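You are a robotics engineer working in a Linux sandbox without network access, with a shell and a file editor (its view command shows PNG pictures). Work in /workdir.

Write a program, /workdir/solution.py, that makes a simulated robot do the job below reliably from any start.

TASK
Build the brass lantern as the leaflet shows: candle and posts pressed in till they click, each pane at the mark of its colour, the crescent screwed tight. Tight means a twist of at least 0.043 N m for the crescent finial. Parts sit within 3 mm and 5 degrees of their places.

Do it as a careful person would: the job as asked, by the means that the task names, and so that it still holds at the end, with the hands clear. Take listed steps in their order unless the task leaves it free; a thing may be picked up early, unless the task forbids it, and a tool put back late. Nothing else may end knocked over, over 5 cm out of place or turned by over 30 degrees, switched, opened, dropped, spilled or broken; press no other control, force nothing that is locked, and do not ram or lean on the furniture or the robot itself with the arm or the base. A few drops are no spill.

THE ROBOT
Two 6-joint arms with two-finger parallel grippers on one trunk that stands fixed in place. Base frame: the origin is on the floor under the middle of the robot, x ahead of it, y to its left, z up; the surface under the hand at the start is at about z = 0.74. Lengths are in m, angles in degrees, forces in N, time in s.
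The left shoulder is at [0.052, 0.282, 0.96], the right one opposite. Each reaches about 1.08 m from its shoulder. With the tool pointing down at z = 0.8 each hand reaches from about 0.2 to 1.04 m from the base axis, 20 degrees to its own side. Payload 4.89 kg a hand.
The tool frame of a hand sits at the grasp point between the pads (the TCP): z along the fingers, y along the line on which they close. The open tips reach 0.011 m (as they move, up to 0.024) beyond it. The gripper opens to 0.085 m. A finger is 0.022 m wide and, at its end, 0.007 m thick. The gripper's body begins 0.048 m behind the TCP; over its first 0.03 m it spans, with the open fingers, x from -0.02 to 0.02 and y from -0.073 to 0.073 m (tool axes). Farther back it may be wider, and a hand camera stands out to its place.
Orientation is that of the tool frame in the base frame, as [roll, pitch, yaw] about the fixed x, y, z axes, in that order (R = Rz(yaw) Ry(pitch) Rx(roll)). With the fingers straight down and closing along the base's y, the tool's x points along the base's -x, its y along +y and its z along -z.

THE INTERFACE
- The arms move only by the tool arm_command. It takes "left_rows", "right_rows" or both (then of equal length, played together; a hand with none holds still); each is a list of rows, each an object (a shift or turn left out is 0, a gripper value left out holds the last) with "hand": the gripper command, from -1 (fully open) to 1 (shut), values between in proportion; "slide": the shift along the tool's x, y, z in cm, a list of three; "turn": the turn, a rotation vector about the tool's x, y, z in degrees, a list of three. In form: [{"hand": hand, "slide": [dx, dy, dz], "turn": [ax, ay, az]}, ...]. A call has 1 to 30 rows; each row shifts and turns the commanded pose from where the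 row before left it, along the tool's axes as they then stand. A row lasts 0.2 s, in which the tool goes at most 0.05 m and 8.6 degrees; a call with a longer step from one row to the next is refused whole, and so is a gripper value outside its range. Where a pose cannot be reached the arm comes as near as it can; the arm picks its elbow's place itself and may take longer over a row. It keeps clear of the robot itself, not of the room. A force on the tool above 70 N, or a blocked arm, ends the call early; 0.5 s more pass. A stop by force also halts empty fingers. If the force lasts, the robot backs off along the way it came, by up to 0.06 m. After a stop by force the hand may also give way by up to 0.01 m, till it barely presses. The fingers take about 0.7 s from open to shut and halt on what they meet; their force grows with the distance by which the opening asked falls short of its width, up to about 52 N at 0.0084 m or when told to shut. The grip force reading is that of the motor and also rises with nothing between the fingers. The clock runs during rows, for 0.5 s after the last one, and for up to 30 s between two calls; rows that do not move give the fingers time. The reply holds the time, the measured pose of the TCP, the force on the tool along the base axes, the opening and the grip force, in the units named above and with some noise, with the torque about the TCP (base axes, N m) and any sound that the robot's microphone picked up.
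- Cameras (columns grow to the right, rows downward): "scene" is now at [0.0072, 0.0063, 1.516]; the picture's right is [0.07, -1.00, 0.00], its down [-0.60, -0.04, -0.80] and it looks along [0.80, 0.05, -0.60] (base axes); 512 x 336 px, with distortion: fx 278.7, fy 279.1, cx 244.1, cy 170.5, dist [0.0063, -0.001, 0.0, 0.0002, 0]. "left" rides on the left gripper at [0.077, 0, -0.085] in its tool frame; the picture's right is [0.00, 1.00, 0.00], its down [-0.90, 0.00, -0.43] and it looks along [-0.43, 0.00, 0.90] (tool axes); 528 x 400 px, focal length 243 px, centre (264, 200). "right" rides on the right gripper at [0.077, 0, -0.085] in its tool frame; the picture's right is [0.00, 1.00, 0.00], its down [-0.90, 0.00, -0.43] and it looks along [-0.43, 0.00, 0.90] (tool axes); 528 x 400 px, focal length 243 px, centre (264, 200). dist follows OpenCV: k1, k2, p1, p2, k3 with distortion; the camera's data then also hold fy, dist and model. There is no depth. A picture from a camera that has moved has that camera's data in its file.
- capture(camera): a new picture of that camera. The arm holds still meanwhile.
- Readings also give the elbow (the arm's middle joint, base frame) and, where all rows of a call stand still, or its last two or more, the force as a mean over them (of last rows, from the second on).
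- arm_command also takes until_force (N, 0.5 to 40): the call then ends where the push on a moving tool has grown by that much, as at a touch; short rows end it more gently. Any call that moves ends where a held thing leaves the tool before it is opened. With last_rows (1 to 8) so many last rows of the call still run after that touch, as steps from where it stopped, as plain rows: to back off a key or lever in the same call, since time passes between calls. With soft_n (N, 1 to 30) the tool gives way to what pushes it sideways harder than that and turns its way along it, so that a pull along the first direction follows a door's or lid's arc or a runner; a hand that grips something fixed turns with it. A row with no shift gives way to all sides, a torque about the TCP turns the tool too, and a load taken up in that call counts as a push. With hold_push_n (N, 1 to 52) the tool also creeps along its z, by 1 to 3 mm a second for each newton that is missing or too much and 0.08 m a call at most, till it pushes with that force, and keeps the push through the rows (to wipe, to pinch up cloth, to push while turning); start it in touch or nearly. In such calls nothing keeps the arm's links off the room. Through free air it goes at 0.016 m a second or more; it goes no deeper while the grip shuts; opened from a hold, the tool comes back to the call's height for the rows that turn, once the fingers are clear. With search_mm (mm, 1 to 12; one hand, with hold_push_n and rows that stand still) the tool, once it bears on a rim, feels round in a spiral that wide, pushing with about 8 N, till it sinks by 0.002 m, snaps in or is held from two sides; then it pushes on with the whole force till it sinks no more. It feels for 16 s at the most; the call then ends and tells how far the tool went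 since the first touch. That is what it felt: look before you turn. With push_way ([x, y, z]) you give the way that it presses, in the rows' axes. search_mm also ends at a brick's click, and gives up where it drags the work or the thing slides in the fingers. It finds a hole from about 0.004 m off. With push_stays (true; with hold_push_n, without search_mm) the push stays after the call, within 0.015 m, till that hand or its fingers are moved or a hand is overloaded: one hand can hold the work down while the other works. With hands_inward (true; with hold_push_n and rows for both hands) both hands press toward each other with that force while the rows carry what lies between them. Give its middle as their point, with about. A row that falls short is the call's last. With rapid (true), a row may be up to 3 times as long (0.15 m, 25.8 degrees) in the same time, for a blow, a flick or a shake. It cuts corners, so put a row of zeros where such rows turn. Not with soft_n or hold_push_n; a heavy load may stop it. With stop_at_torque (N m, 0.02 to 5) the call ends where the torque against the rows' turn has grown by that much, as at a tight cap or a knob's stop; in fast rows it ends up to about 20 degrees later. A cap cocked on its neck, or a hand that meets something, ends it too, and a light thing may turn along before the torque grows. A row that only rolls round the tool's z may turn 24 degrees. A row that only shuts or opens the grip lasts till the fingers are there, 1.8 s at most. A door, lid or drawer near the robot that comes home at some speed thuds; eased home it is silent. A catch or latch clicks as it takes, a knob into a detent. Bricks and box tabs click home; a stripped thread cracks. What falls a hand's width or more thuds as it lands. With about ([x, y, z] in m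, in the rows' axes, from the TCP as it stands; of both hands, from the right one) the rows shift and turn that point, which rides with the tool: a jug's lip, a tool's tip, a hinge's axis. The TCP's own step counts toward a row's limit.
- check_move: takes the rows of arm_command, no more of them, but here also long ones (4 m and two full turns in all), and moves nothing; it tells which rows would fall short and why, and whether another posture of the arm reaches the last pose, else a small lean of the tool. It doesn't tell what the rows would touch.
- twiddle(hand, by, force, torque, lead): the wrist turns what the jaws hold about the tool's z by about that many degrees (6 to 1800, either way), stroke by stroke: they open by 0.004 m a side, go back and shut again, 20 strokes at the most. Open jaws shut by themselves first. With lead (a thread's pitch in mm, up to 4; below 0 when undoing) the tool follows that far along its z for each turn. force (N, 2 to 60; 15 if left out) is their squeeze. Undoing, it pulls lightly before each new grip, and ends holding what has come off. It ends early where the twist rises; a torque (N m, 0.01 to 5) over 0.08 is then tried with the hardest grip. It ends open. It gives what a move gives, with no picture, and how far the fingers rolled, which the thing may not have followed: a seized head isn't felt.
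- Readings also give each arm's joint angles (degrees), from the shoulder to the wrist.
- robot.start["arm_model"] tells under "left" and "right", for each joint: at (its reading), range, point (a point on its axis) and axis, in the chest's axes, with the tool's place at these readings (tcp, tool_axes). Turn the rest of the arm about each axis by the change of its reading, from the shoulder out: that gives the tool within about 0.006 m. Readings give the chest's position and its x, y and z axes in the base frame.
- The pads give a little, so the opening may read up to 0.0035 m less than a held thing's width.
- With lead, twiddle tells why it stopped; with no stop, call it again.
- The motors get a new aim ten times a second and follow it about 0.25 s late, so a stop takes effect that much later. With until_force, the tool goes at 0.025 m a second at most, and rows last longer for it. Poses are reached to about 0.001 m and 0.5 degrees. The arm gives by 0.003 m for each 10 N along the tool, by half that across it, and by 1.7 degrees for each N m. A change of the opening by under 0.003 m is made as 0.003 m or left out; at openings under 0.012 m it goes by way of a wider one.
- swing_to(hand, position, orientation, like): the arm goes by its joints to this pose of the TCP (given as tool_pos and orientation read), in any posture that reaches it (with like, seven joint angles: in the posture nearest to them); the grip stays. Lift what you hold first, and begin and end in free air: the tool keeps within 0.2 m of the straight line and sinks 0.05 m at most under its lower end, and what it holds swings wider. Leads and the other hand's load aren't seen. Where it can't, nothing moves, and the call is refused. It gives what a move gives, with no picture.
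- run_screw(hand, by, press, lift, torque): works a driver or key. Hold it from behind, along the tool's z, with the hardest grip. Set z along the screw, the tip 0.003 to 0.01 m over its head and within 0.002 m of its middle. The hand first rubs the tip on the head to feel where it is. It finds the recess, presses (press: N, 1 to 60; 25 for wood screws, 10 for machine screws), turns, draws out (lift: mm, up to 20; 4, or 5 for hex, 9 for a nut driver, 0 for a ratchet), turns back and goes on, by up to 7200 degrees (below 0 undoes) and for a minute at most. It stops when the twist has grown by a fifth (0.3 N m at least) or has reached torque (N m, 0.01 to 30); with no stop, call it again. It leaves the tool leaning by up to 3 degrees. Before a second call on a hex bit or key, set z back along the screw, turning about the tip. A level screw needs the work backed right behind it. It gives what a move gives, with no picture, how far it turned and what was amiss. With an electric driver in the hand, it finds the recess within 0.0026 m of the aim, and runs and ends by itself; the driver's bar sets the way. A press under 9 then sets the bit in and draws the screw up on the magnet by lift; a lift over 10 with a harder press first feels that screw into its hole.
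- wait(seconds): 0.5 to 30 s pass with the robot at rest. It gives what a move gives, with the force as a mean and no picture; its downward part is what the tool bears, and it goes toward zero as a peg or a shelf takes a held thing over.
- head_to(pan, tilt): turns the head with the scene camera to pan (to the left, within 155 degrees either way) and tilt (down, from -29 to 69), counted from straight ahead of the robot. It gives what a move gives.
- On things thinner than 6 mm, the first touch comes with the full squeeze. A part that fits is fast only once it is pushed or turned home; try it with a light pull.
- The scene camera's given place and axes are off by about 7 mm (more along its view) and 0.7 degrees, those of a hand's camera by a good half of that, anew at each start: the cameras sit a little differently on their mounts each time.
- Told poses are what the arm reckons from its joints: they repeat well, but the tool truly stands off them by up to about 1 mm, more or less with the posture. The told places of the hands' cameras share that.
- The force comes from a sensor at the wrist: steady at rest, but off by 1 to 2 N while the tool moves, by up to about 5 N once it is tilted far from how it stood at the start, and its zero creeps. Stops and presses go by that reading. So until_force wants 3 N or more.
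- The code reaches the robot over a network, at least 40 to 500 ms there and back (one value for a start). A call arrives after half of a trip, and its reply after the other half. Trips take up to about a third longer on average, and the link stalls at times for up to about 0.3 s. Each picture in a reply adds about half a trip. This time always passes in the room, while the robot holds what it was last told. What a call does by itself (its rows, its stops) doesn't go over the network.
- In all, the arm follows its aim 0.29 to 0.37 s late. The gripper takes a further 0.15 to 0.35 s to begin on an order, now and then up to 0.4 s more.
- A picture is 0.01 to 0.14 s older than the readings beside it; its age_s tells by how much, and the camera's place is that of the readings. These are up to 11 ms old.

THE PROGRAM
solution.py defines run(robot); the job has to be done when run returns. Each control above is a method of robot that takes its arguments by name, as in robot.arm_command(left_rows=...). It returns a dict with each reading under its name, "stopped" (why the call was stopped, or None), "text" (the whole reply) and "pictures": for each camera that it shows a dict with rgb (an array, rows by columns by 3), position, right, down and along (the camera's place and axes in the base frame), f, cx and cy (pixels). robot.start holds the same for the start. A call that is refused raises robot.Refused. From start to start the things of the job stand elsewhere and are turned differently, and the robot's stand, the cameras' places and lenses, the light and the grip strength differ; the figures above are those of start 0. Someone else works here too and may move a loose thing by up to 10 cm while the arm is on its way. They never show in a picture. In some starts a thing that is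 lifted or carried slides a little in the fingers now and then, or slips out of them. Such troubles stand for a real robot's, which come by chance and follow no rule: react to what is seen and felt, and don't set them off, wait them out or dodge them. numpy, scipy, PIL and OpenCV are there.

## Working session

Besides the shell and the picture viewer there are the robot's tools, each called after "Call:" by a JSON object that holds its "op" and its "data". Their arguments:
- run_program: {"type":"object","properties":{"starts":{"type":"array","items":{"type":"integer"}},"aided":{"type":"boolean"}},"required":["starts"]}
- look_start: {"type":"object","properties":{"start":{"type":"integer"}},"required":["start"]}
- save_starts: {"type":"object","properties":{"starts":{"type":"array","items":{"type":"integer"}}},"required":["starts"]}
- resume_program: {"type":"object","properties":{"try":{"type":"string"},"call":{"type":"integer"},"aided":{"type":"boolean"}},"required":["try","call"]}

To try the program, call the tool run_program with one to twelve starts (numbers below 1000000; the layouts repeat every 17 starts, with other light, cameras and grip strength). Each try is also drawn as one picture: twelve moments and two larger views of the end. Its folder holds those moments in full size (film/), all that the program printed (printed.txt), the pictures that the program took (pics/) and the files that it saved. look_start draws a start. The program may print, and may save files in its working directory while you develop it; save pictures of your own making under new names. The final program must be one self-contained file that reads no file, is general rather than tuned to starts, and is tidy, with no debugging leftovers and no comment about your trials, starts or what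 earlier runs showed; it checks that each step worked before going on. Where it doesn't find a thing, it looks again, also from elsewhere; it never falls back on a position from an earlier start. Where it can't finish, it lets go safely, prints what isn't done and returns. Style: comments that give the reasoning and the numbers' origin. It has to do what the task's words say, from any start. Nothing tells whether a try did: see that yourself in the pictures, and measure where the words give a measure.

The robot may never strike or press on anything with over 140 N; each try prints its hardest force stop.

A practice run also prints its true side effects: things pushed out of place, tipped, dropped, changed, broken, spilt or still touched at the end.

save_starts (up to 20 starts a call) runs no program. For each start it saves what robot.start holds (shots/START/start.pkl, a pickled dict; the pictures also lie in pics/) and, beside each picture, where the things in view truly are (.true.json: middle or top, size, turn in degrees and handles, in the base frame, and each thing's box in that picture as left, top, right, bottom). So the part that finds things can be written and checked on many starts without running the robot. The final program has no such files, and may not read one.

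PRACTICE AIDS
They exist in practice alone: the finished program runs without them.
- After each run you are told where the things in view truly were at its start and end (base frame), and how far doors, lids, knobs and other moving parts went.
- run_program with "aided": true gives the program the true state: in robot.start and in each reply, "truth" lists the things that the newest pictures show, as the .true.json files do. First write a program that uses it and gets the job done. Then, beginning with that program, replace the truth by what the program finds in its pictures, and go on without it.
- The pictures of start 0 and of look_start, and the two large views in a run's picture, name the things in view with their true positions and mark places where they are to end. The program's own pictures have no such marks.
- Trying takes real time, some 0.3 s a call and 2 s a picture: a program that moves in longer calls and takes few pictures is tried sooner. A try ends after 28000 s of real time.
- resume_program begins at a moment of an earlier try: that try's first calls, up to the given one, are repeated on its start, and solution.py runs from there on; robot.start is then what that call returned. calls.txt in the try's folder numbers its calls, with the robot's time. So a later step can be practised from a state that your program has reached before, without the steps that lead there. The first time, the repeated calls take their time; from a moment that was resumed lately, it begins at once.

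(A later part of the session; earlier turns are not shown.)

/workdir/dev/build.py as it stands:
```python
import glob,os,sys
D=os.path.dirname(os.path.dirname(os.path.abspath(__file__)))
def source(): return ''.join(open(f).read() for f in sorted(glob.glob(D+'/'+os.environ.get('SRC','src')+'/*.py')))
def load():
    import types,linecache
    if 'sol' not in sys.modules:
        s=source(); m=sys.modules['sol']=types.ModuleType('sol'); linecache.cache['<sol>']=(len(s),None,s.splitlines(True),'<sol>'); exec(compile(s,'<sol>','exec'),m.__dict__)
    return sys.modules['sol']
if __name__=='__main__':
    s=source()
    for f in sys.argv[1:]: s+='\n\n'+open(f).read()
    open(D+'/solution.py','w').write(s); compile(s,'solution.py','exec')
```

Call:
{"op": "run_program", "data": {"starts": [187,189,192,194,197,198], "aided": true}}

```text
start 187: the program ran to its end; ended at 727 s after 280 calls; force stops 0; side effects: none; picture: runs/053_start187/film.png
truly, at the start (base frame, m): lantern base middle [0.859, -0.035, 0.754], turned -99.0 degrees; red pane middle [0.835, -0.198, 0.798], turned -95.0 degrees; green pane middle [0.888, -0.333, 0.798], turned -95.0 degrees; blue pane middle [0.83, -0.263, 0.798], turned -95.0 degrees; red pane middle [0.893, -0.268, 0.798], turned -95.0 degrees; green pane middle [0.824, -0.328, 0.798], turned -95.0 degrees; blue pane middle [0.899, -0.204, 0.798], turned -95.0 degrees; lantern crown middle [0.995, 0.154, 0.747], turned 96.0 degrees; lantern dome middle [1.006, -0.22, 0.781], turned 52.0 degrees; battery candle middle [0.801, 0.097, 0.758], turned -140.0 degrees; lantern post middle [0.798, 0.333, 0.806], turned -93.0 degrees; lantern post middle [0.795, 0.278, 0.806], turned -93.0 degrees; lantern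 post middle [0.793, 0.223, 0.806], turned -93.0 degrees; lantern post middle [0.854, 0.331, 0.806], turned -93.0 degrees; lantern post middle [0.851, 0.276, 0.806], turned -93.0 degrees; lantern post middle [0.849, 0.221, 0.806], turned -93.0 degrees
truly, at the end (base frame, m): lantern base middle [0.722, -0.045, 0.754], turned -105.0 degrees; red pane middle [0.835, -0.198, 0.798], turned -95.0 degrees; green pane middle [0.888, -0.333, 0.798], turned -95.0 degrees; blue pane middle [0.83, -0.263, 0.798], turned -95.0 degrees; red pane middle [0.893, -0.268, 0.798], turned -95.0 degrees; green pane middle [0.824, -0.328, 0.798], turned -95.0 degrees; blue pane middle [0.899, -0.204, 0.798], turned -95.0 degrees; lantern crown middle [0.995, 0.154, 0.747], turned 96.0 degrees; lantern dome middle [0.639, 0.144, 0.782], turned -165.0 degrees; battery candle middle [0.801, 0.097, 0.758], turned -140.0 degrees; lantern post middle [0.798, 0.333, 0.806], turned -93.0 degrees; lantern post middle [0.795, 0.278, 0.806], turned -93.0 degrees; lantern post middle [0.793, 0.223, 0.806], turned -93.0 degrees; lantern post middle [0.854, 0.331, 0.806], turned -93.0 degrees; lantern post middle [0.851, 0.276, 0.806], turned -93.0 degrees; lantern post middle [0.849, 0.221, 0.806], turned -93.0 degrees
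[77] FETCHED 0 right (array([-0.5, -1.5, -0.4]), 1)
[118] now [942.6 -30.5 767.2] lean 125 (array([-0.6, -0.5, -0.2]), 125)
[142] FETCHED 1 left (array([-0.9,  0.5, -1.3]), 1)
[183] now [951.5 -13.  767.1] lean 125 (array([-0.5, -0. , -0.1]), 125)
[209] FETCHED 2 left (array([-0.3, -1.2, -1.6]), 0)
[249] now [927.1   1.5 767.1] lean 125 (array([-1.1, -0.5, -0.1]), 125)
[273] FETCHED 3 left (array([-0.4,  0.1, -1.3]), 0)

start 189: the program ran to its end; ended at 733 s after 274 calls; force stops 0; side effects: none; picture: runs/053_start189/film.png
truly, at the start (base frame, m): lantern base middle [0.843, -0.029, 0.754], turned -114.0 degrees; red pane middle [0.888, -0.204, 0.798], turned -82.0 degrees; green pane middle [0.969, -0.324, 0.798], turned -82.0 degrees; blue pane middle [0.897, -0.269, 0.798], turned -82.0 degrees; red pane middle [0.96, -0.26, 0.798], turned -82.0 degrees; green pane middle [0.906, -0.333, 0.798], turned -82.0 degrees; blue pane middle [0.952, -0.196, 0.798], turned -82.0 degrees; lantern crown middle [1.016, 0.137, 0.747], turned -87.0 degrees; lantern dome middle [1.003, -0.039, 0.781], turned -98.0 degrees; battery candle middle [0.855, 0.162, 0.758], turned -85.0 degrees; lantern post middle [0.845, 0.368, 0.806], turned -80.0 degrees; lantern post middle [0.854, 0.314, 0.806], turned -80.0 degrees; lantern post middle [0.864, 0.259, 0.806], turned -80.0 degrees; lantern post middle [0.9, 0.378, 0.806], turned -80.0 degrees; lantern post middle [0.91, 0.324, 0.806], turned -80.0 degrees; lantern post middle [0.919, 0.269, 0.806], turned -80.0 degrees
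truly, at the end (base frame, m): lantern base middle [0.744, 0.06, 0.754], turned -114.0 degrees; red pane middle [0.888, -0.204, 0.798], turned -82.0 degrees; green pane middle [0.969, -0.324, 0.798], turned -82.0 degrees; blue pane middle [0.897, -0.269, 0.798], turned -82.0 degrees; red pane middle [0.96, -0.26, 0.798], turned -82.0 degrees; green pane middle [0.906, -0.333, 0.798], turned -82.0 degrees; blue pane middle [0.952, -0.196, 0.798], turned -82.0 degrees; lantern crown middle [1.016, 0.137, 0.747], turned -87.0 degrees; lantern dome middle [0.702, 0.27, 0.782], turned -54.0 degrees; battery candle middle [0.855, 0.162, 0.758], turned -85.0 degrees; lantern post middle [0.845, 0.368, 0.806], turned -80.0 degrees; lantern post middle [0.854, 0.314, 0.806], turned -80.0 degrees; lantern post middle [0.864, 0.259, 0.806], turned -80.0 degrees; lantern post middle [0.9, 0.378, 0.806], turned -80.0 degrees; lantern post middle [0.91, 0.324, 0.806], turned -80.0 degrees; lantern post middle [0.919, 0.269, 0.806], turned -80.0 degrees
[75] FETCHED 0 right (array([-0.5, -0.4,  0.1]), 1)
[115] now [ 735.3 -235.9  767. ] lean 125 (array([-1.3, -0.1, -0. ]), 125)
[140] FETCHED 1 left (array([-0.4, -0.4, -0.6]), 1)
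[179] now [ 714.6 -293.6  767.2] lean 125 (array([-0.6, -0.4, -0.2]), 125)
[203] FETCHED 2 left (array([ 0.5, -0.4, -0.8]), 0)
[242] now [ 719.9 -249.5  767. ] lean 125 (array([-0.9,  0.5, -0. ]), 125)
[265] FETCHED 3 left (array([ 0.2, -0.9, -0.1]), 1)

start 192: the program ran to its end; ended at 281 s after 134 calls; force stops 0; side effects: none; picture: runs/053_start192/film.png
truly, at the start (base frame, m): lantern base middle [0.885, -0.07, 0.754], turned -90.0 degrees; red pane middle [0.777, -0.312, 0.798], turned -93.0 degrees; green pane middle [0.834, -0.445, 0.798], turned -93.0 degrees; blue pane middle [0.774, -0.376, 0.798], turned -93.0 degrees; red pane middle [0.838, -0.38, 0.798], turned -93.0 degrees; green pane middle [0.771, -0.441, 0.798], turned -93.0 degrees; blue pane middle [0.841, -0.315, 0.798], turned -93.0 degrees; lantern crown middle [1.017, 0.232, 0.747], turned -12.0 degrees; lantern dome middle [0.946, -0.403, 0.781], turned 149.0 degrees; battery candle middle [0.873, 0.065, 0.758], turned 50.0 degrees; lantern post middle [0.82, 0.323, 0.806], turned -107.0 degrees; lantern post middle [0.804, 0.27, 0.806], turned -107.0 degrees; lantern post middle [0.788, 0.217, 0.806], turned -107.0 degrees; lantern post middle [0.874, 0.306, 0.806], turned -107.0 degrees; lantern post middle [0.858, 0.253, 0.806], turned -107.0 degrees; lantern post middle [0.841, 0.201, 0.806], turned -107.0 degrees
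truly, at the end (base frame, m): lantern base middle [0.745, -0.064, 0.754], turned -92.0 degrees; red pane middle [0.777, -0.312, 0.798], turned -93.0 degrees; green pane middle [0.834, -0.445, 0.798], turned -93.0 degrees; blue pane middle [0.774, -0.376, 0.798], turned -93.0 degrees; red pane middle [0.838, -0.38, 0.798], turned -93.0 degrees; green pane middle [0.771, -0.441, 0.798], turned -93.0 degrees; blue pane middle [0.841, -0.315, 0.798], turned -93.0 degrees; lantern crown middle [1.017, 0.232, 0.747], turned -12.0 degrees; lantern dome middle [0.951, -0.121, 0.767], turned -86.0 degrees; battery candle middle [0.873, 0.065, 0.758], turned 50.0 degrees; lantern post middle [0.82, 0.323, 0.806], turned -107.0 degrees; lantern post middle [0.804, 0.27, 0.806], turned -107.0 degrees; lantern post middle [0.788, 0.217, 0.806], turned -107.0 degrees; lantern post middle [0.874, 0.306, 0.806], turned -107.0 degrees; lantern post middle [0.858, 0.253, 0.806], turned -107.0 degrees; lantern post middle [0.841, 0.201, 0.806], turned -107.0 degrees
[32] Trying again: the grip missed the base.
[92] FETCHED 0 right (array([-0.4,  1.6, -1.3]), 0)
[132] now [ 952.4 -121.9  767.1] lean 125 (array([-1.4,  0.9, -0.1]), 125)
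[132] Trying again: no hand can grip the dome.
[132] Trying again: no hand can grip the dome.
[132] Trying again: no hand can grip the dome.
[132] Trying again: no hand can grip the dome.
[132] Trying again: no hand can grip the dome.
[132] Trying again: no hand can grip the dome.
[132] Trying again: no hand can grip the dome.
[132] Trying again: no hand can grip the dome.
[132] Trying again: no hand can grip the dome.
[132] Trying again: no hand can grip the dome.
[132] Trying again: no hand can grip the dome.
[132] Trying again: no hand can grip the dome.
[132] Trying again: no hand can grip the dome.
[132] FAILED no hand can grip the dome

start 194: the program ran to its end; ended at 740 s after 296 calls; force stops 0; side effects: none; picture: runs/053_start194/film.png
truly, at the start (base frame, m): lantern base middle [0.913, -0.179, 0.754], turned -145.0 degrees; red pane middle [0.848, -0.368, 0.798], turned -90.0 degrees; green pane middle [0.912, -0.498, 0.798], turned -90.0 degrees; blue pane middle [0.848, -0.433, 0.798], turned -90.0 degrees; red pane middle [0.912, -0.433, 0.798], turned -90.0 degrees; green pane middle [0.848, -0.498, 0.798], turned -90.0 degrees; blue pane middle [0.912, -0.368, 0.798], turned -90.0 degrees; lantern crown middle [1.005, 0.018, 0.747], turned -90.0 degrees; lantern dome middle [0.734, -0.165, 0.781], turned -165.0 degrees; battery candle middle [0.897, 0.077, 0.758], turned -75.0 degrees; lantern post middle [0.73, 0.108, 0.806], turned -94.0 degrees; lantern post middle [0.727, 0.053, 0.806], turned -94.0 degrees; lantern post middle [0.724, -0.002, 0.806], turned -94.0 degrees; lantern post middle [0.786, 0.104, 0.806], turned -94.0 degrees; lantern post middle [0.783, 0.049, 0.806], turned -94.0 degrees; lantern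 post middle [0.779, -0.005, 0.806], turned -94.0 degrees
truly, at the end (base frame, m): lantern base middle [0.702, -0.129, 0.754], turned -146.0 degrees; red pane middle [0.848, -0.368, 0.798], turned -90.0 degrees; green pane middle [0.912, -0.498, 0.798], turned -90.0 degrees; blue pane middle [0.848, -0.433, 0.798], turned -90.0 degrees; red pane middle [0.912, -0.433, 0.798], turned -90.0 degrees; green pane middle [0.848, -0.498, 0.798], turned -90.0 degrees; blue pane middle [0.912, -0.368, 0.798], turned -90.0 degrees; lantern crown middle [1.005, 0.018, 0.747], turned -90.0 degrees; lantern dome middle [0.891, 0.289, 0.782], turned 34.0 degrees; battery candle middle [0.897, 0.077, 0.758], turned -75.0 degrees; lantern post middle [0.73, 0.108, 0.806], turned -94.0 degrees; lantern post middle [0.727, 0.053, 0.806], turned -94.0 degrees; lantern post middle [0.724, -0.002, 0.806], turned -94.0 degrees; lantern post middle [0.786, 0.104, 0.806], turned -94.0 degrees; lantern post middle [0.783, 0.049, 0.806], turned -94.0 degrees; lantern post middle [0.779, -0.005, 0.806], turned -94.0 degrees
[100] FETCHED 0 right (array([ 0.1,  0.4, -0.9]), 0)
[138] now [ 937.  -169.5  767.2] lean 125 (array([ 0. , -0.5, -0.2]), 125)
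[162] FETCHED 1 left (array([-0.2, -0.2, -0.5]), 1)
[199] now [876.2 306.1 767. ] lean 125 (array([-1.2, -0.1, -0. ]), 125)
[222] FETCHED 2 right (array([ 1.5, -0.1, -0.9]), 0)
[263] now [ 880.5 -192.5  767.2] lean 125 (array([-0.5, -0.5, -0.2]), 125)
[285] FETCHED 3 left (array([-0.6, -0.5, -0.7]), 1)

start 197: the program ran to its end; ended at 749 s after 302 calls; force stops 0; side effects: none; picture: runs/053_start197/film.png
truly, at the start (base frame, m): lantern base middle [0.844, -0.032, 0.754], turned 177.0 degrees; red pane middle [0.862, -0.18, 0.798], turned -89.0 degrees; green pane middle [0.929, -0.309, 0.798], turned -89.0 degrees; blue pane middle [0.863, -0.245, 0.798], turned -89.0 degrees; red pane middle [0.927, -0.244, 0.798], turned -89.0 degrees; green pane middle [0.865, -0.31, 0.798], turned -89.0 degrees; blue pane middle [0.926, -0.179, 0.798], turned -89.0 degrees; lantern crown middle [1.009, 0.162, 0.747], turned -78.0 degrees; lantern dome middle [1.027, -0.048, 0.781], turned -63.0 degrees; battery candle middle [0.873, 0.121, 0.758], turned 109.0 degrees; lantern post middle [0.814, 0.361, 0.806], turned -90.0 degrees; lantern post middle [0.815, 0.306, 0.806], turned -90.0 degrees; lantern post middle [0.815, 0.251, 0.806], turned -90.0 degrees; lantern post middle [0.87, 0.362, 0.806], turned -90.0 degrees; lantern post middle [0.871, 0.307, 0.806], turned -90.0 degrees; lantern post middle [0.871, 0.252, 0.806], turned -90.0 degrees
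truly, at the end (base frame, m): lantern base middle [0.743, 0.018, 0.754], turned 177.0 degrees; red pane middle [0.862, -0.18, 0.798], turned -89.0 degrees; green pane middle [0.929, -0.309, 0.798], turned -89.0 degrees; blue pane middle [0.863, -0.245, 0.798], turned -89.0 degrees; red pane middle [0.927, -0.244, 0.798], turned -89.0 degrees; green pane middle [0.865, -0.31, 0.798], turned -89.0 degrees; blue pane middle [0.926, -0.179, 0.798], turned -89.0 degrees; lantern crown middle [1.009, 0.162, 0.747], turned -78.0 degrees; lantern dome middle [0.654, 0.228, 0.782], turned 95.0 degrees; battery candle middle [0.873, 0.121, 0.758], turned 109.0 degrees; lantern post middle [0.814, 0.361, 0.806], turned -90.0 degrees; lantern post middle [0.815, 0.306, 0.806], turned -90.0 degrees; lantern post middle [0.815, 0.251, 0.806], turned -90.0 degrees; lantern post middle [0.87, 0.362, 0.806], turned -90.0 degrees; lantern post middle [0.871, 0.307, 0.806], turned -90.0 degrees; lantern post middle [0.871, 0.252, 0.806], turned -90.0 degrees
[110] FETCHED 0 right (array([-0.6, -0.8, -0.2]), 0)
[149] now [629.1 224.2 767.2] lean 125 (array([-2.1,  0.8, -0.2]), 125)
[172] FETCHED 1 right (array([ 0.2,  0.4, -1.4]), 0)
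[210] now [680.2 248.4 767.2] lean 125 (array([-0.2, -0.4, -0.2]), 125)
[233] FETCHED 2 right (array([ 0.1, -0. , -1. ]), 1)
[273] now [620.8 231.7 767.2] lean 125 (array([-0.8,  0.3, -0.2]), 125)
[296] FETCHED 3 right (array([ 0.4,  0.4, -1.8]), 0)
[301] FAILED the dome slipped out of the right hand

start 198: the program ran to its end; ended at 670 s after 239 calls; force stops 0; side effects: none; picture: runs/053_start198/film.png
truly, at the start (base frame, m): lantern base middle [0.769, 0.04, 0.754], turned -56.0 degrees; red pane middle [0.825, -0.126, 0.798], turned -87.0 degrees; green pane middle [0.896, -0.252, 0.798], turned -87.0 degrees; blue pane middle [0.829, -0.191, 0.798], turned -87.0 degrees; red pane middle [0.893, -0.187, 0.798], turned -87.0 degrees; green pane middle [0.832, -0.256, 0.798], turned -87.0 degrees; blue pane middle [0.889, -0.123, 0.798], turned -87.0 degrees; lantern crown middle [0.997, 0.251, 0.747], turned -89.0 degrees; lantern dome middle [1.012, -0.125, 0.781], turned 151.0 degrees; battery candle middle [0.865, 0.242, 0.758], turned 94.0 degrees; lantern post middle [0.837, 0.451, 0.806], turned -99.0 degrees; lantern post middle [0.828, 0.396, 0.806], turned -99.0 degrees; lantern post middle [0.819, 0.342, 0.806], turned -99.0 degrees; lantern post middle [0.892, 0.442, 0.806], turned -99.0 degrees; lantern post middle [0.883, 0.387, 0.806], turned -99.0 degrees; lantern post middle [0.875, 0.333, 0.806], turned -99.0 degrees
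truly, at the end (base frame, m): lantern base middle [0.745, 0.06, 0.754], turned -57.0 degrees; red pane middle [0.825, -0.126, 0.798], turned -87.0 degrees; green pane middle [0.896, -0.252, 0.798], turned -87.0 degrees; blue pane middle [0.829, -0.191, 0.798], turned -87.0 degrees; red pane middle [0.893, -0.187, 0.798], turned -87.0 degrees; green pane middle [0.832, -0.256, 0.798], turned -87.0 degrees; blue pane middle [0.889, -0.123, 0.798], turned -87.0 degrees; lantern crown middle [0.997, 0.251, 0.747], turned -89.0 degrees; lantern dome middle [0.953, 0.044, 0.767], turned -86.0 degrees; battery candle middle [0.865, 0.242, 0.758], turned 94.0 degrees; lantern post middle [0.828, 0.396, 0.806], turned -99.0 degrees; lantern post middle [0.819, 0.342, 0.806], turned -99.0 degrees; lantern post middle [0.883, 0.387, 0.806], turned -99.0 degrees; lantern post middle [0.875, 0.333, 0.806], turned -99.0 degrees; crescent finial middle [0.856, -0.372, 0.748], turned -4.0 degrees; drilled block middle [0.856, 0.392, 0.752], turned -99.0 degrees
[74] FETCHED 0 right (array([-1. , -0.6,  0.3]), 1)
[114] now [669.9 263.6 767.1] lean 125 (array([-1.9,  0.4, -0.1]), 125)
[136] FETCHED 1 right (array([ 0.3,  0.8, -1.2]), 0)
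[176] now [657.5 270.1 767.1] lean 125 (array([-1.5, -0.1, -0.1]), 125)
[198] FETCHED 2 right (array([-0.1,  0.6, -0.7]), 0)
[237] now [954.1  43.7 767.1] lean 125 (array([-1.1,  0.3, -0.1]), 125)
[237] Trying again: no hand can grip the dome.
[237] Trying again: no hand can grip the dome.
[237] Trying again: no hand can grip the dome.
[237] Trying again: no hand can grip the dome.
[237] Trying again: no hand can grip the dome.
[237] Trying again: no hand can grip the dome.
[237] Trying again: no hand can grip the dome.
[237] Trying again: no hand can grip the dome.
[237] Trying again: no hand can grip the dome.
[237] Trying again: no hand can grip the dome.
[237] Trying again: no hand can grip the dome.
[237] Trying again: no hand can grip the dome.
[237] Trying again: no hand can grip the dome.
[237] FAILED no hand can grip the dome
```

```bash
cd /workdir; ls; ls dev; wc -l src/*; tail -30 /tmp/a0; ps aux | grep python | head
```

```text
dev
pics
runs
shots
solution.py
src
start0
view
build.py
cal0.py
cal_cam.npy
cal_mix.npy
cal_tcp.npy
calls.py
col.py
crop.py
desc.py
dragtest.py
drop.py
drop2.py
drop3.py
ed.py
ends.py
ev.py
exp_head.py
expo.py
eyes15.pkl
fake.py
frec.py
goon_box.py
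goon_dome.py
goon_fin.py
goon_post.py
job.pkl
kin.py
layouts
lib0.py
lib1.py
meas.pkl
mklay.py
mkresume.py
mkroom.py
mont.py
off.py
p1.py
p2.py
p3.py
p4.py
panecols.pkl
pk.py
plan.py
reachdome.py
reachmap.py
rec.py
rect.py
regress.py
resume.py
rooms
rp.py
sheet.py
showE.py
slips.py
solution_v11.py
solution_v15.py
solution_v8.py
src_v1
src_v10
src_v11
src_v12
src_v13
src_v14
src_v15
src_v2
src_v3
src_v4
src_v5
src_v6
src_v7
src_v8
src_v9
st.py
st2.py
sv.py
t1.py
t10.py
t11.py
t12.py
t2.py
t20.py
t21.py
t22.py
t23.py
t24.py
t25.py
t26.py
t27.py
t28.py
t29.py
t3.py
t30.py
t31.py
t32.py
t33.py
t34.py
t35.py
t36.py
t37.py
t38.py
t39.py
t4.py
t40.py
t41.py
t42.py
t43.py
t44.py
t45.py
t5.py
t6.py
t7.py
t8.py
t9.py
t_watch.py
tq.py
travel.pkl
truthw.py
vw.py
wt.py
x1.py
x10.py
x2.py
x3.py
x4.py
x5.py
x6.py
x7.py
x8.py
x9.py
y1.py
y2.py
y3.py
y4.py
y5.py
y6.py
z1.py
zoo.py
   294 src/a_shapes.py
   114 src/b_robot.py
   474 src/c_vision.py
   327 src/d_cell.py
   265 src/e_finder.py
   305 src/f_hands.py
   388 src/g_job.py
  2167 total
61 at [1.071 0.245] axis [0. 0. 1.] ok |  cpu 11
62 at [1.062 0.174] axis [0. 0. 1.] ok |  cpu 12
63 at [1.092 0.443] axis [0. 0. 1.] ok |  cpu 15
64 at [1.065 0.323] axis [0. 0. 1.] ok |  cpu 6
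65 at [1.035 0.016] axis [0. 0. 1.] ok | the dome had to be moved to where it can be gripped well. cpu 20
66 at [ 1.041 -0.056] axis [0. 0. 1.] ok |  cpu 4
67 at [ 1.076 -0.336] axis [0. 0. 1.] ok |  cpu 12
68 at [1.083 0.313] axis [0. 0. 1.] ok |  cpu 18
69 at [1.132 0.29 ] axis [0. 0. 1.] ok | the dome had to be moved to where it can be gripped well. cpu 30
70 at [1.072 0.201] axis [0. 0. 1.] ok |  cpu 8
71 at [1.058 0.025] axis [0. 0. 1.] ok | the dome had to be moved to where it can be gripped well. cpu 14
72 at [ 1.122 -0.444] axis [0. 0. 1.] ok | the dome had to be moved to where it can be gripped well. cpu 16
73 at [ 1.11  -0.379] axis [0. 0. 1.] ok |  cpu 15
74 at [1.03  0.224] axis [0. 0. 1.] ok |  cpu 6
75 at [1.105 0.39 ] axis [0. 0. 1.] ok |  cpu 10
76 at [1.119 0.437] axis [0. 0. 1.] ok | the dome had to be moved to where it can be gripped well. cpu 8
77 at [ 1.067 -0.163] axis [0. 0. 1.] ok |  cpu 5
78 at [1.076 0.374] axis [0. 0. 1.] ok |  cpu 13
79 at [ 1.034 -0.371] axis [0. 0. 1.] ok |  cpu 4
80 at [ 1.111 -0.433] axis [0. 0. 1.] ok |  cpu 12
81 at [ 1.081 -0.362] axis [0. 0. 1.] ok |  cpu 9
82 at [1.14  0.319] axis [0. 0. 1.] ok | the dome had to be moved to where it can be gripped well. cpu 7
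83 at [ 1.065 -0.41 ] axis [0. 0. 1.] ok |  cpu 11
84 at [ 1.127 -0.245] axis [0. 0. 1.] ok | the dome had to be moved to where it can be gripped well. cpu 49
85 at [ 1.035 -0.025] axis [0. 0. 1.] ok |  cpu 4
86 at [ 1.098 -0.292] axis [0. 0. 1.] ok |  cpu 8
87 at [1.093 0.255] axis [0. 0. 1.] ok |  cpu 6
88 at [1.053 0.183] axis [0. 0. 1.] ok |  cpu 7
89 at [1.093 0.243] axis [0. 0. 1.] ok |  cpu 9
90 at [1.071 0.164] axis [0. 0. 1.] ok |  cpu 8
agent    29897  0.0  0.0   4320  2668 ?        S    06:55   0:00 grep python
```

```bash
cd /workdir; grep -c . /tmp/a0; grep -E "FAILED|!!" /tmp/a0; python dev/build.py; awk 'length>120' solution.py | wc -l; wc solution.py; cp solution.py dev/solution_v16.py; cp -r src dev/src_v16; sed -n 1,420p solution.py
```

```text
60
39 at [1.085 0.035] axis [0. 0. 1.] FAILED no hand can grip the dome | no hand can grip the dome. cpu 26
42 at [ 1.115 -0.055] axis [0. 0. 1.] FAILED no hand can grip the dome | no hand can grip the dome. cpu 8
50 at [ 1.137 -0.237] axis [0. 0. 1.] FAILED no hand can grip the dome | no hand can grip the dome. cpu 8
0
  2167  15247 120675 solution.py
"""Builds the brass lantern in the leaflet's order: base, candle, posts, panes, crown, dome, crescent.

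The parts are known as simple solids. The hand cameras find them on the green table and measure
them again before every grip and every insertion. The base is first set where both hands reach it
from straight above; one hand then works while the other lends its camera from the side.

Lengths are in m (the solids in mm), angles in degrees, forces in N. A pose is a 4 x 4 matrix.
"""
import heapq
from contextlib import suppress
from functools import lru_cache
from itertools import product

import cv2
import numpy as np
from numpy.linalg import inv as inverse
from scipy.spatial import ConvexHull, cKDTree
from scipy.spatial.distance import cdist
from scipy.spatial.transform import Rotation

MM = 0.001
TABLE = 0.74  # height of the table top, from the task
UP = np.array([0.0, 0.0, 1.0])


class Trouble(Exception):
    """A step did not work out; the text says which and how."""


class Lost(Trouble):
    """A thing is nowhere on the table, so there is no use in trying again."""


class BoxedIn(Trouble):
    """A part has fallen where its fellows in the rack keep the hands from it."""


# ---------------------------------------------------------------------------------------------
# Poses
# ---------------------------------------------------------------------------------------------

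def pose(place=(0, 0, 0), axes=np.eye(3)):
    matrix = np.eye(4)
    matrix[:3, :3], matrix[:3, 3] = axes, place
    return matrix


def shift(x=0.0, y=0.0, z=0.0):
    return pose((x, y, z))


def turn(axis, degrees):
    i, j = {"x": (1, 2), "y": (2, 0), "z": (0, 1)}[axis]
    matrix = np.eye(4)
    matrix[i, i] = matrix[j, j] = np.cos(np.radians(degrees))
    matrix[j, i] = np.sin(np.radians(degrees))
    matrix[i, j] = -matrix[j, i]
    return matrix


def carry(frame, points):
    """Points given in a frame, seen from outside it."""
    return np.asarray(points) @ frame[:3, :3].T + frame[:3, 3]


def nudged(frame, step):
    """The frame shifted by step[:3] and turned by step[3:] (radians), in its own axes."""
    return frame @ pose(step[:3], Rotation.from_rotvec(step[3:]).as_matrix())


def step_between(start, end):
    """The step that nudges start onto end."""
    relative = inverse(start) @ end
    return np.r_[relative[:3, 3], Rotation.from_matrix(relative[:3, :3]).as_rotvec()]


def apart(start, end):
    """Distance and angle between two poses."""
    step = step_between(start, end)
    return np.linalg.norm(step[:3]), np.degrees(np.linalg.norm(step[3:]))


def yaw_of(frame):
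    return np.degrees(np.arctan2(frame[1, 0], frame[0, 0]))


def lean_of(frame):
    return np.degrees(np.arccos(np.clip(frame[2, 2], -1, 1)))


def on_table(x, y, yaw):
    return shift(x, y, TABLE) @ turn("z", yaw)


DOWN = turn("y", 180)  # the tool straight down, its camera on the robot's side


# ---------------------------------------------------------------------------------------------
# The parts as unions of convex pieces. Sizes in mm, measured in close pictures and by the jaws.
# A part's frame sits in the middle of its foot with z up; hexagons have a corner on x.
# ---------------------------------------------------------------------------------------------

STUFFS = ("cloth", "brass", "wood", "white", "red", "green", "blue", "colour")
CLOTH, BRASS, WOOD, WHITE, RED, GREEN, BLUE, COLOUR = range(len(STUFFS))
CORNER = 1 / np.cos(np.radians(30))  # a hexagon's corner radius over its apothem


def block(stuff, xs, ys, zs, yaw=0):
    return [(stuff, carry(turn("z", yaw), [(x, y, z) for x in xs for y in ys for z in zs]))]


def lathe(stuff, profile, sides=16):
    """A convex (radius, height) profile turned about z."""
    angles = np.arange(sides) * 2 * np.pi / sides
    return [(stuff, np.array([(r * np.cos(a), r * np.sin(a), z) for r, z in profile for a in angles]))]


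def hexagon(stuff, profile):
    return lathe(stuff, [(apothem * CORNER, z) for apothem, z in profile], 6)


def ring(stuff, radii, zs, sides):
    angles = np.arange(sides + 1) * 2 * np.pi / sides
    return [(stuff, np.array([(r * np.cos(a), r * np.sin(a), z) for r in radii for z in zs for a in angles[k:k + 2]]))
            for k in range(sides)]


class Shape:
    """Convex pieces, arranged for casting rays, finding outlines and keeping clear."""

    def __init__(self, pieces):
        self.stuffs = np.array([stuff for stuff, _ in pieces])
        planes, edges, self.edge_piece, skin, centres = [], [], [], [], []
        for index, (_, corners) in enumerate(pieces):
            hull = ConvexHull(corners * MM)
            normals = hull.equations[:, :3]
            planes.append(hull.equations[np.unique(hull.equations.round(5), axis=0, return_index=True)[1]])
            for i, triangle in enumerate(hull.simplices):
                skin.append(self._dotted(hull.points[triangle]))
                centres.append(np.broadcast_to(hull.points.mean(0), skin[-1].shape))
                for k, j in enumerate(hull.neighbors[i]):
                    if i < j and normals[i] @ normals[j] < 0.9999:
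                        edges.append([*hull.points[np.delete(triangle, k)], normals[i], normals[j]])
                        self.edge_piece.append(index)
        self.planes = np.vstack(planes)
        self.first_plane = np.cumsum([0] + [len(p) for p in planes[:-1]])
        self.edges, self.edge_piece = np.array(edges), np.array(self.edge_piece)
        self.pieces = [corners * MM for _, corners in pieces]
        self.corners = np.vstack(self.pieces)
        self.middle = (self.corners.min(0) + self.corners.max(0)) / 2
        self.radius = np.linalg.norm(self.corners - self.middle, axis=1).max()
        skin, centres = np.vstack(skin), np.vstack(centres)
        fine, coarse = (np.unique((skin / (mm * MM)).round(), axis=0, return_index=True)[1] for mm in (3, 7))
        self.skin, self.coarse_skin = skin[fine], skin[coarse]
        self.core = 0.6 * skin[coarse] + 0.4 * centres[coarse]  # points well inside

    @staticmethod
    def _dotted(triangle):
        """Points about 3 mm apart on a triangle."""
        n = int(np.linalg.norm(triangle - np.roll(triangle, 1, 0), axis=1).max() / (3 * MM)) + 1
        i, j = np.triu_indices(n + 1)
        return np.c_[i, j - i, n - j] / n @ triangle

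    def cast(self, origin, rays):
        """Where each ray first meets the shape (in ray lengths; inf if never), and which stuff."""
        depth, stuff = np.full(len(rays), np.inf), np.full(len(rays), -1)
        toward = self.middle - origin
        near = toward @ toward - (rays @ toward) ** 2 / (rays ** 2).sum(1) < self.radius ** 2
        if near.any():
            slope = rays[near] @ self.planes[:, :3].T + 1e-12
            cross = -(self.planes[:, :3] @ origin + self.planes[:, 3]) / slope
            enter = np.maximum.reduceat(np.where(slope < 0, cross, -np.inf), self.first_plane, 1)
            leave = np.minimum.reduceat(np.where(slope > 0, cross, np.inf), self.first_plane, 1)
            enter[(enter > leave) | (enter < 0)] = np.inf
            depth[near], stuff[near] = enter.min(1), self.stuffs[enter.argmin(1)]
        return depth, stuff


SOCKET_RADIUS, SLOT_RADIUS = 58 * MM, 50.2 * MM


@lru_cache(None)
def base_shape(marks=(COLOUR,) * 6):
    pieces = hexagon(BRASS, [(68.9, 0), (68.9, 4.5), (65.7, 10)]) + hexagon(BRASS, [(43, 6), (43, 12)])
    pieces += ring(BRASS, (42.5 * CORNER, 65.7 * CORNER), (8, 27.9), 6) + ring(BRASS, (18.7, 22.5), (12, 22), 12)
    for side, stuff in enumerate(marks):
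        pieces += block(stuff, (56.9, 63.8), (-17, 17), (27.8, 28), 30 + 60 * side)
        pieces += block(stuff, (65.6, 65.8), (-17, 17), (14, 24), 30 + 60 * side)
    return Shape(pieces)


@lru_cache(None)
def pane_shape(stuff=COLOUR):
    return Shape(block(BRASS, (-20.4, 20.4), (-2.2, 2.2), (0, 99.5))
                 + block(stuff, (-17.4, 17.4), (-2.25, 2.25), (3, 96.4)))


def crescent_pieces():
    """Between a circle of 16.5 mm round z = 37.5 and one of 12.5 mm round z = 42, which meet in the horns."""
    outer, inner = np.radians(np.linspace(-133, 133, 13)), np.radians(np.linspace(-112, 112, 13))
    rims = np.stack([np.c_[16.5 * np.sin(outer), 37.5 - 16.5 * np.cos(outer)],
                     np.c_[12.5 * np.sin(inner), 42 - 12.5 * np.cos(inner)]], 1)
    return [(BRASS, np.array([(x, y, z) for x, z in rims[k:k + 2].reshape(4, 2) for y in (-2, 2)])) for k in range(12)]


CANDLE = Shape(lathe(WHITE, [(18, 0), (18, 45)], 20) + lathe(BRASS, [(2, 45), (4.5, 51), (0.5, 63)], 8))
POST = Shape(lathe(BRASS, [(4, 0), (4, 14)], 12) + lathe(BRASS, [(5.3, 14), (5.3, 98)], 12)
             + lathe(BRASS, [(6.7, 14), (6.7, 16), (5.3, 19)], 12) + lathe(BRASS, [(5.3, 51), (6.4, 56), (5.3, 61)], 12)
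             + lathe(BRASS, [(5.3, 93), (6.8, 96), (6.8, 98.5)], 12)
             + lathe(BRASS, [(2.9, 98), (2.9, 106), (0.7, 113)], 12))
CROWN = Shape(ring(BRASS, (36 * CORNER, 62 * CORNER), (5, 14), 6) + ring(BRASS, (58 * CORNER, 62 * CORNER), (0, 5), 6))
DOME = Shape(hexagon(BRASS, [(35, 0), (35, 7.5)]) + hexagon(BRASS, [(43, 7.5), (43, 11.5)])
             + lathe(BRASS, [(35, 11.5), (39, 19), (40, 27), (37, 36), (28, 46), (11, 57)], 24)
             + lathe(BRASS, [(10.4, 55), (10.4, 74)]) + lathe(BRASS, [(2.5, 74), (2.5, 83)], 8))
FINIAL = Shape(lathe(BRASS, [(11.75, 0), (11.75, 12.5), (8.5, 16), (3, 18)]) + lathe(BRASS, [(2.8, 17), (2.8, 22)], 8)
               + crescent_pieces())
POST_RACK = Shape(block(WOOD, (-80, 80), (-50, 50), (0, 23.5)))
PANE_RACK = Shape(block(WOOD, (-100, 100), (-55, 55), (0, 26)))
# Where the parts stand in their racks.
POST_HOLES = [shift(x * MM, y * MM, 10 * MM) for y in (-28, 28) for x in (-55, 0, 55)]
PANE_GROOVES = [shift(x * MM, y * MM, 8 * MM) for y in (-32, 32) for x in (-65, 0, 65)]


def resting(shape, tipped):
    """The pose of a shape that lies tipped like this, its middle over the origin."""
    x, y, _ = carry(tipped, shape.middle)
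    return shift(-x, -y, -carry(tipped, shape.corners)[:, 2].min()) @ tipped


class Kind:
    """How a sort of thing rests, is gripped and goes in. Lengths in mm.

    period     the turn about z after which it is the same again; ROUND if any turn will do
    rests      the ways in which it can lie on the table
    top_grip   (point between the pads, level of the fingertips, width there, room for each finger, steepest tilt)
    side_grip  for one that lies: (distances along its axis, the best first; width there)
    depth      how far it sinks into its place
    slack      how far short of that a touch still means that it is in: less than the lowest rim it could stand on
    aside      how far outside that place it is held up to the cameras, so that the cloth shows behind it
    press      for one that clicks: (level of its upper shoulder, opening at which the fingertips bear on that)"""

    def __init__(self, name, shape, period, rests=(np.eye(4),), top_grip=None, side_grip=None,
                 depth=0, slack=0, aside=0, press=None):
        self.name, self.shape, self.period = name, shape, period
        self.rests = [resting(shape, tipped) for tipped in rests]
        self.top_grip, self.side_grip, self.press = top_grip, side_grip, press
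        self.depth, self.slack, self.aside = depth * MM, slack * MM, aside * MM


ROUND = 30  # steps in which a free turn is tried
KINDS = {kind.name: kind for kind in [
    Kind("base", base_shape(), 60, top_grip=((0, 0, 26), 13.3, 44.8, 4.8, 33)),  # by the candle's cup
    Kind("post rack", POST_RACK, 180),
    Kind("pane rack", PANE_RACK, 180),
    Kind("crown", CROWN, 60, top_grip=((0, 49, 10), 2, 26, 8, 36), depth=15, slack=3),
    Kind("dome", DOME, 60, rests=(np.eye(4), turn("y", 125)), top_grip=((0, 0, 68), 58.5, 20.8, 9, 36),
         depth=8, slack=4, aside=125),
    Kind("candle", CANDLE, ROUND, rests=(turn("y", 90), np.eye(4)), top_grip=((0, 0, 35), 25, 36, 7, 12),
         side_grip=([11], 36), depth=13, slack=5.5, aside=100, press=(45, 15)),
    Kind("finial", FINIAL, ROUND, rests=(turn("x", -102),), top_grip=((0, 0, 28), 21, 4, 10, 0),
         side_grip=([4], 23.5), depth=11, aside=80),
    Kind("post", POST, ROUND, rests=(turn("y", 90),), top_grip=((0, 0, 96), 70, 13.4, 8, 36),
         side_grip=([35, 56, 78, 18, 95], 12.7), depth=14, slack=7.5, aside=60, press=(98.5, 7)),
    Kind("pane", pane_shape(), 180, rests=(turn("x", 90), turn("y", 90)), top_grip=((0, 0, 90), 72, 4.4, 7, 24),
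         side_grip=([35, 48, 15, 62, 78, 92], 40.8), depth=16, slack=9, aside=50)]}


class Thing:
    """A part or rack and where it is believed to be."""

    def __init__(self, kind, frame=np.eye(4), on=None, berths=()):
        self.kind, self.name, self.frame = KINDS[kind], kind, frame
        self.shape, self.period, self.colour = self.kind.shape, self.kind.period, None
        self.on = on  # the rack or base that it stands in
        self.berths = [(on, berth) for berth in berths]  # where in a rack or the base it can stand
        self.doubted = False  # whether it has to be looked for
        self.home = self.clicked = False  # whether it was felt to go into its place, and heard to click

    @property
    def middle(self):
        return carry(self.frame, self.shape.middle)

    @property
    def lowest(self):
        return carry(self.frame, self.shape.corners)[:, 2].min()

    def laid(self, up=UP):
        """The pose in which it would lie or stand on the table, with that side on top which now faces a direction."""
        spins, axis = range(0, 360, 180 if self.period == 180 else 5), self.frame[:3, 2]
        tops = [(self.frame @ turn("z", spin))[:3, :3] @ rest[2, :3] for rest, spin in product(self.kind.rests, spins)]
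        top = axis if self.name == "dome" and axis @ up > 0 else max(tops + [axis], key=lambda top: top @ up)
        heading = np.degrees(np.arctan2(top[1], top[0]))
        tip = turn("z", heading) @ turn("y", -np.degrees(np.arccos(np.clip(top[2], -1, 1)))) @ turn("z", -heading)
        return shift(*self.middle[:2], TABLE) @ resting(self.shape, tip @ self.frame)


# ---------------------------------------------------------------------------------------------
# The arms as geometry. Link lengths and joint ranges are those of robot.start["arm_model"].
# ---------------------------------------------------------------------------------------------

UPPER_ARM, FOREARM, WRIST_OFFSET, WRIST_LINK, TOOL_LENGTH = 0.425, 0.392, 0.134, 0.1, 0.2418
# Narrower than the joints' ranges: short of the stretched elbow and of the wrist's singular line.
JOINT_LOW = np.array([-60, -60, 12, -55, 20, -170])
JOINT_HIGH = np.array([70, 105, 150, 200, 160, 170])
FULL_OPENING = 0.085


def shoulder(side):
    """side is 1 for the right arm and -1 for the left."""
    return np.array([0.06, -0.42 * side, 0.96])


def joints_for(side, tool):
    """The joint angles for a tool pose with the elbow up; the elbow comes out stretched if it is too far."""
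    along = tool[:3, 2]
    wrist = tool[:3, 3] - TOOL_LENGTH * along - shoulder(side)
    heading = np.arctan2(wrist[1], wrist[0]) - side * np.arcsin(min(1, WRIST_OFFSET / np.hypot(*wrist[:2])))
    ahead = np.array([np.cos(heading), np.sin(heading), 0])
    across = np.array([-ahead[1], ahead[0], 0])
    link = np.array([-along[2] * across[1], along[2] * across[0], along @ ahead])
    link /= np.linalg.norm(link) + 1e-12
    out, up = (wrist - WRIST_LINK * link) @ ahead, wrist[2] - WRIST_LINK * link[2]
    bend = (out ** 2 + up ** 2 - UPPER_ARM ** 2 - FOREARM ** 2) / (2 * UPPER_ARM * FOREARM)
    elbow = np.arccos(np.clip(bend, -1, 1))
    lift = np.arctan2(out, up) - np.arctan2(FOREARM * np.sin(elbow), UPPER_ARM + FOREARM * np.cos(elbow))
    return np.degrees([side * heading, lift, elbow, lift + elbow + np.arctan2(link[2], link @ ahead),
                       np.arccos(np.clip(side * along @ across, -1, 1)),
                       side * np.arctan2(link @ tool[:3, 1], -link @ tool[:3, 0])])


def within_reach(joints):
    return bool(np.all(joints > JOINT_LOW) and np.all(joints < JOINT_HIGH))


def skeleton(side, joints):
    """The tool's pose and the arm's links, each as (one end, other end, radius)."""
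    heading, lift, elbow, pitch, swing, roll = np.radians(joints) * [side, 1, 1, 1, 1, side]
    ahead = np.array([np.cos(heading), np.sin(heading), 0])
    across = np.array([-ahead[1], ahead[0], 0])
    inward = side * across
    bend = shoulder(side) + UPPER_ARM * (np.sin(lift) * ahead + np.cos(lift) * UP)
    end = bend + FOREARM * (np.sin(lift + elbow) * ahead + np.cos(lift + elbow) * UP)
    slope = pitch - lift - elbow
    link = np.cos(slope) * ahead + np.sin(slope) * UP
    knuckle = end + WRIST_OFFSET * inward
    wrist = knuckle + WRIST_LINK * link
    along = np.cos(swing) * inward + np.sin(swing) * (np.sin(slope) * ahead - np.cos(slope) * UP)
    x = -np.cos(roll) * link - np.sin(roll) * np.cross(along, link)
    tool = pose(wrist + TOOL_LENGTH * along, np.c_[x, np.cross(along, x), along])
    # The radii and the housings that stand out past the joints are judged from pictures of the arm. The forearm
    # is given a margin, since in a hand-over its end passes close to the lantern.
    return tool, [(shoulder(side) + 0.138 * inward, bend + 0.138 * inward, 0.06),
                  (bend + 0.16 * inward, bend, 0.062), (bend, end + 0.04 * (end - bend), 0.06),
                  (end - 0.025 * inward, knuckle, 0.045), (knuckle - 0.025 * link, wrist, 0.045),
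                  (wrist - 0.025 * along, wrist + 0.11 * along, 0.043)]


def tip_reach(opening):
    """How far the fingertips stand beyond the TCP: they swing forward as the jaws shut (felt on the table)."""
    return np.interp(opening, [0.01, 0.036, 0.06, 0.085], [0.0244, 0.0229, 0.0187, 0.0106])


def packed(xs, ys, zs, radius):
    """Balls (x, y, z, radius) that fill a box."""
    rows = [np.linspace(min(ends) + radius, max(ends) - radius, int(np.ceil(np.ptp(ends) / radius / 1.2 - 0.66)))
            for ends in (xs, ys, zs)]
    return [(x, y, z, radius) for x in rows[0] for y in rows[1] for z in rows[2]]


@lru_cache(None)
def gripper_balls(opening_mm):
    """The gripper in its tool frame: the task's sizes, completed from pictures of one hand by the other."""
    tip, pad = tip_reach(opening_mm * MM) / MM, opening_mm / 2
    finger = packed((-11, 11), (pad, pad + 7), (tip - 38, tip), 3.5)
    finger += [(x, y, tip, 0) for x in (-11, 11) for y in (pad, pad + 7)]
    finger += packed((-11, 11), (pad + 4, pad + 13), (tip - 38, tip - 6.5), 4.5)
    finger += packed((-19, 19), (pad, pad + 30), (-60, tip - 37), 8)
    finger += packed((-20, 20), (25, 66 + 0.085 * opening_mm), (-100, tip - 55), 12)
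    balls = finger + [(x, -y, z, r) for x, y, z, r in finger] + packed((-20, 20), (-38, 38), (-95, -48), 13)
    balls += [(0, 0, -118, 40)] + packed((35, 102), (-22, 22), (-122, -86), 12)  # the flange and the camera
    balls += packed((-60, -30), (-20, 20), (-127, -81), 12)
    return np.array(balls) * MM


def hand_balls(tool, opening):
    balls = gripper_balls(round(opening / MM))
    return np.c_[carry(tool, balls[:, :3]), balls[:, 3]]


def arm_balls(side, joints, opening):
    """The tool's pose and the whole arm as balls."""
    tool, links = skeleton(side, joints)
    balls = [hand_balls(tool, opening)]
    for start, end, radius in links:
        share = np.linspace(0, 1, int(np.linalg.norm(end - start) / 0.035) + 2)[:, None]
        balls.append(np.c_[start + share * (end - start), np.full(len(share), radius)])
    return tool, np.vstack(balls)


def gap_between(one, other, enough):
    """The least gap between two sets of balls, if it is under enough."""
    def near(balls, others):
        low, high = (others[:, :3] - others[:, 3:]).min(0), (others[:, :3] + others[:, 3:]).max(0)
        centres, radii = balls[:, :3], balls[:, 3:]
        return balls[np.all((centres + radii > low - enough) & (centres - radii < high + enough), 1)]

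    one, other = near(one, other), near(other, one)
    return (cdist(one[:, :3], other[:, :3]) - one[:, 3:] - other[:, 3]).min(initial=enough)


# ---------------------------------------------------------------------------------------------
# Seeing: colours, outlines, and fitting the solids to them
# ---------------------------------------------------------------------------------------------

FOCAL, CENTRE = 243.0, np.array([264.0, 200.0])  # the hand cameras, from the task
MOUNT = shift(0.077, 0, -0.085) @ turn("y", -25.5) @ turn("z", 90)  # camera axes: right, down, along


def ramp(value, none, full):
    return np.clip((value - none) / (full - none), 0, 1)
```

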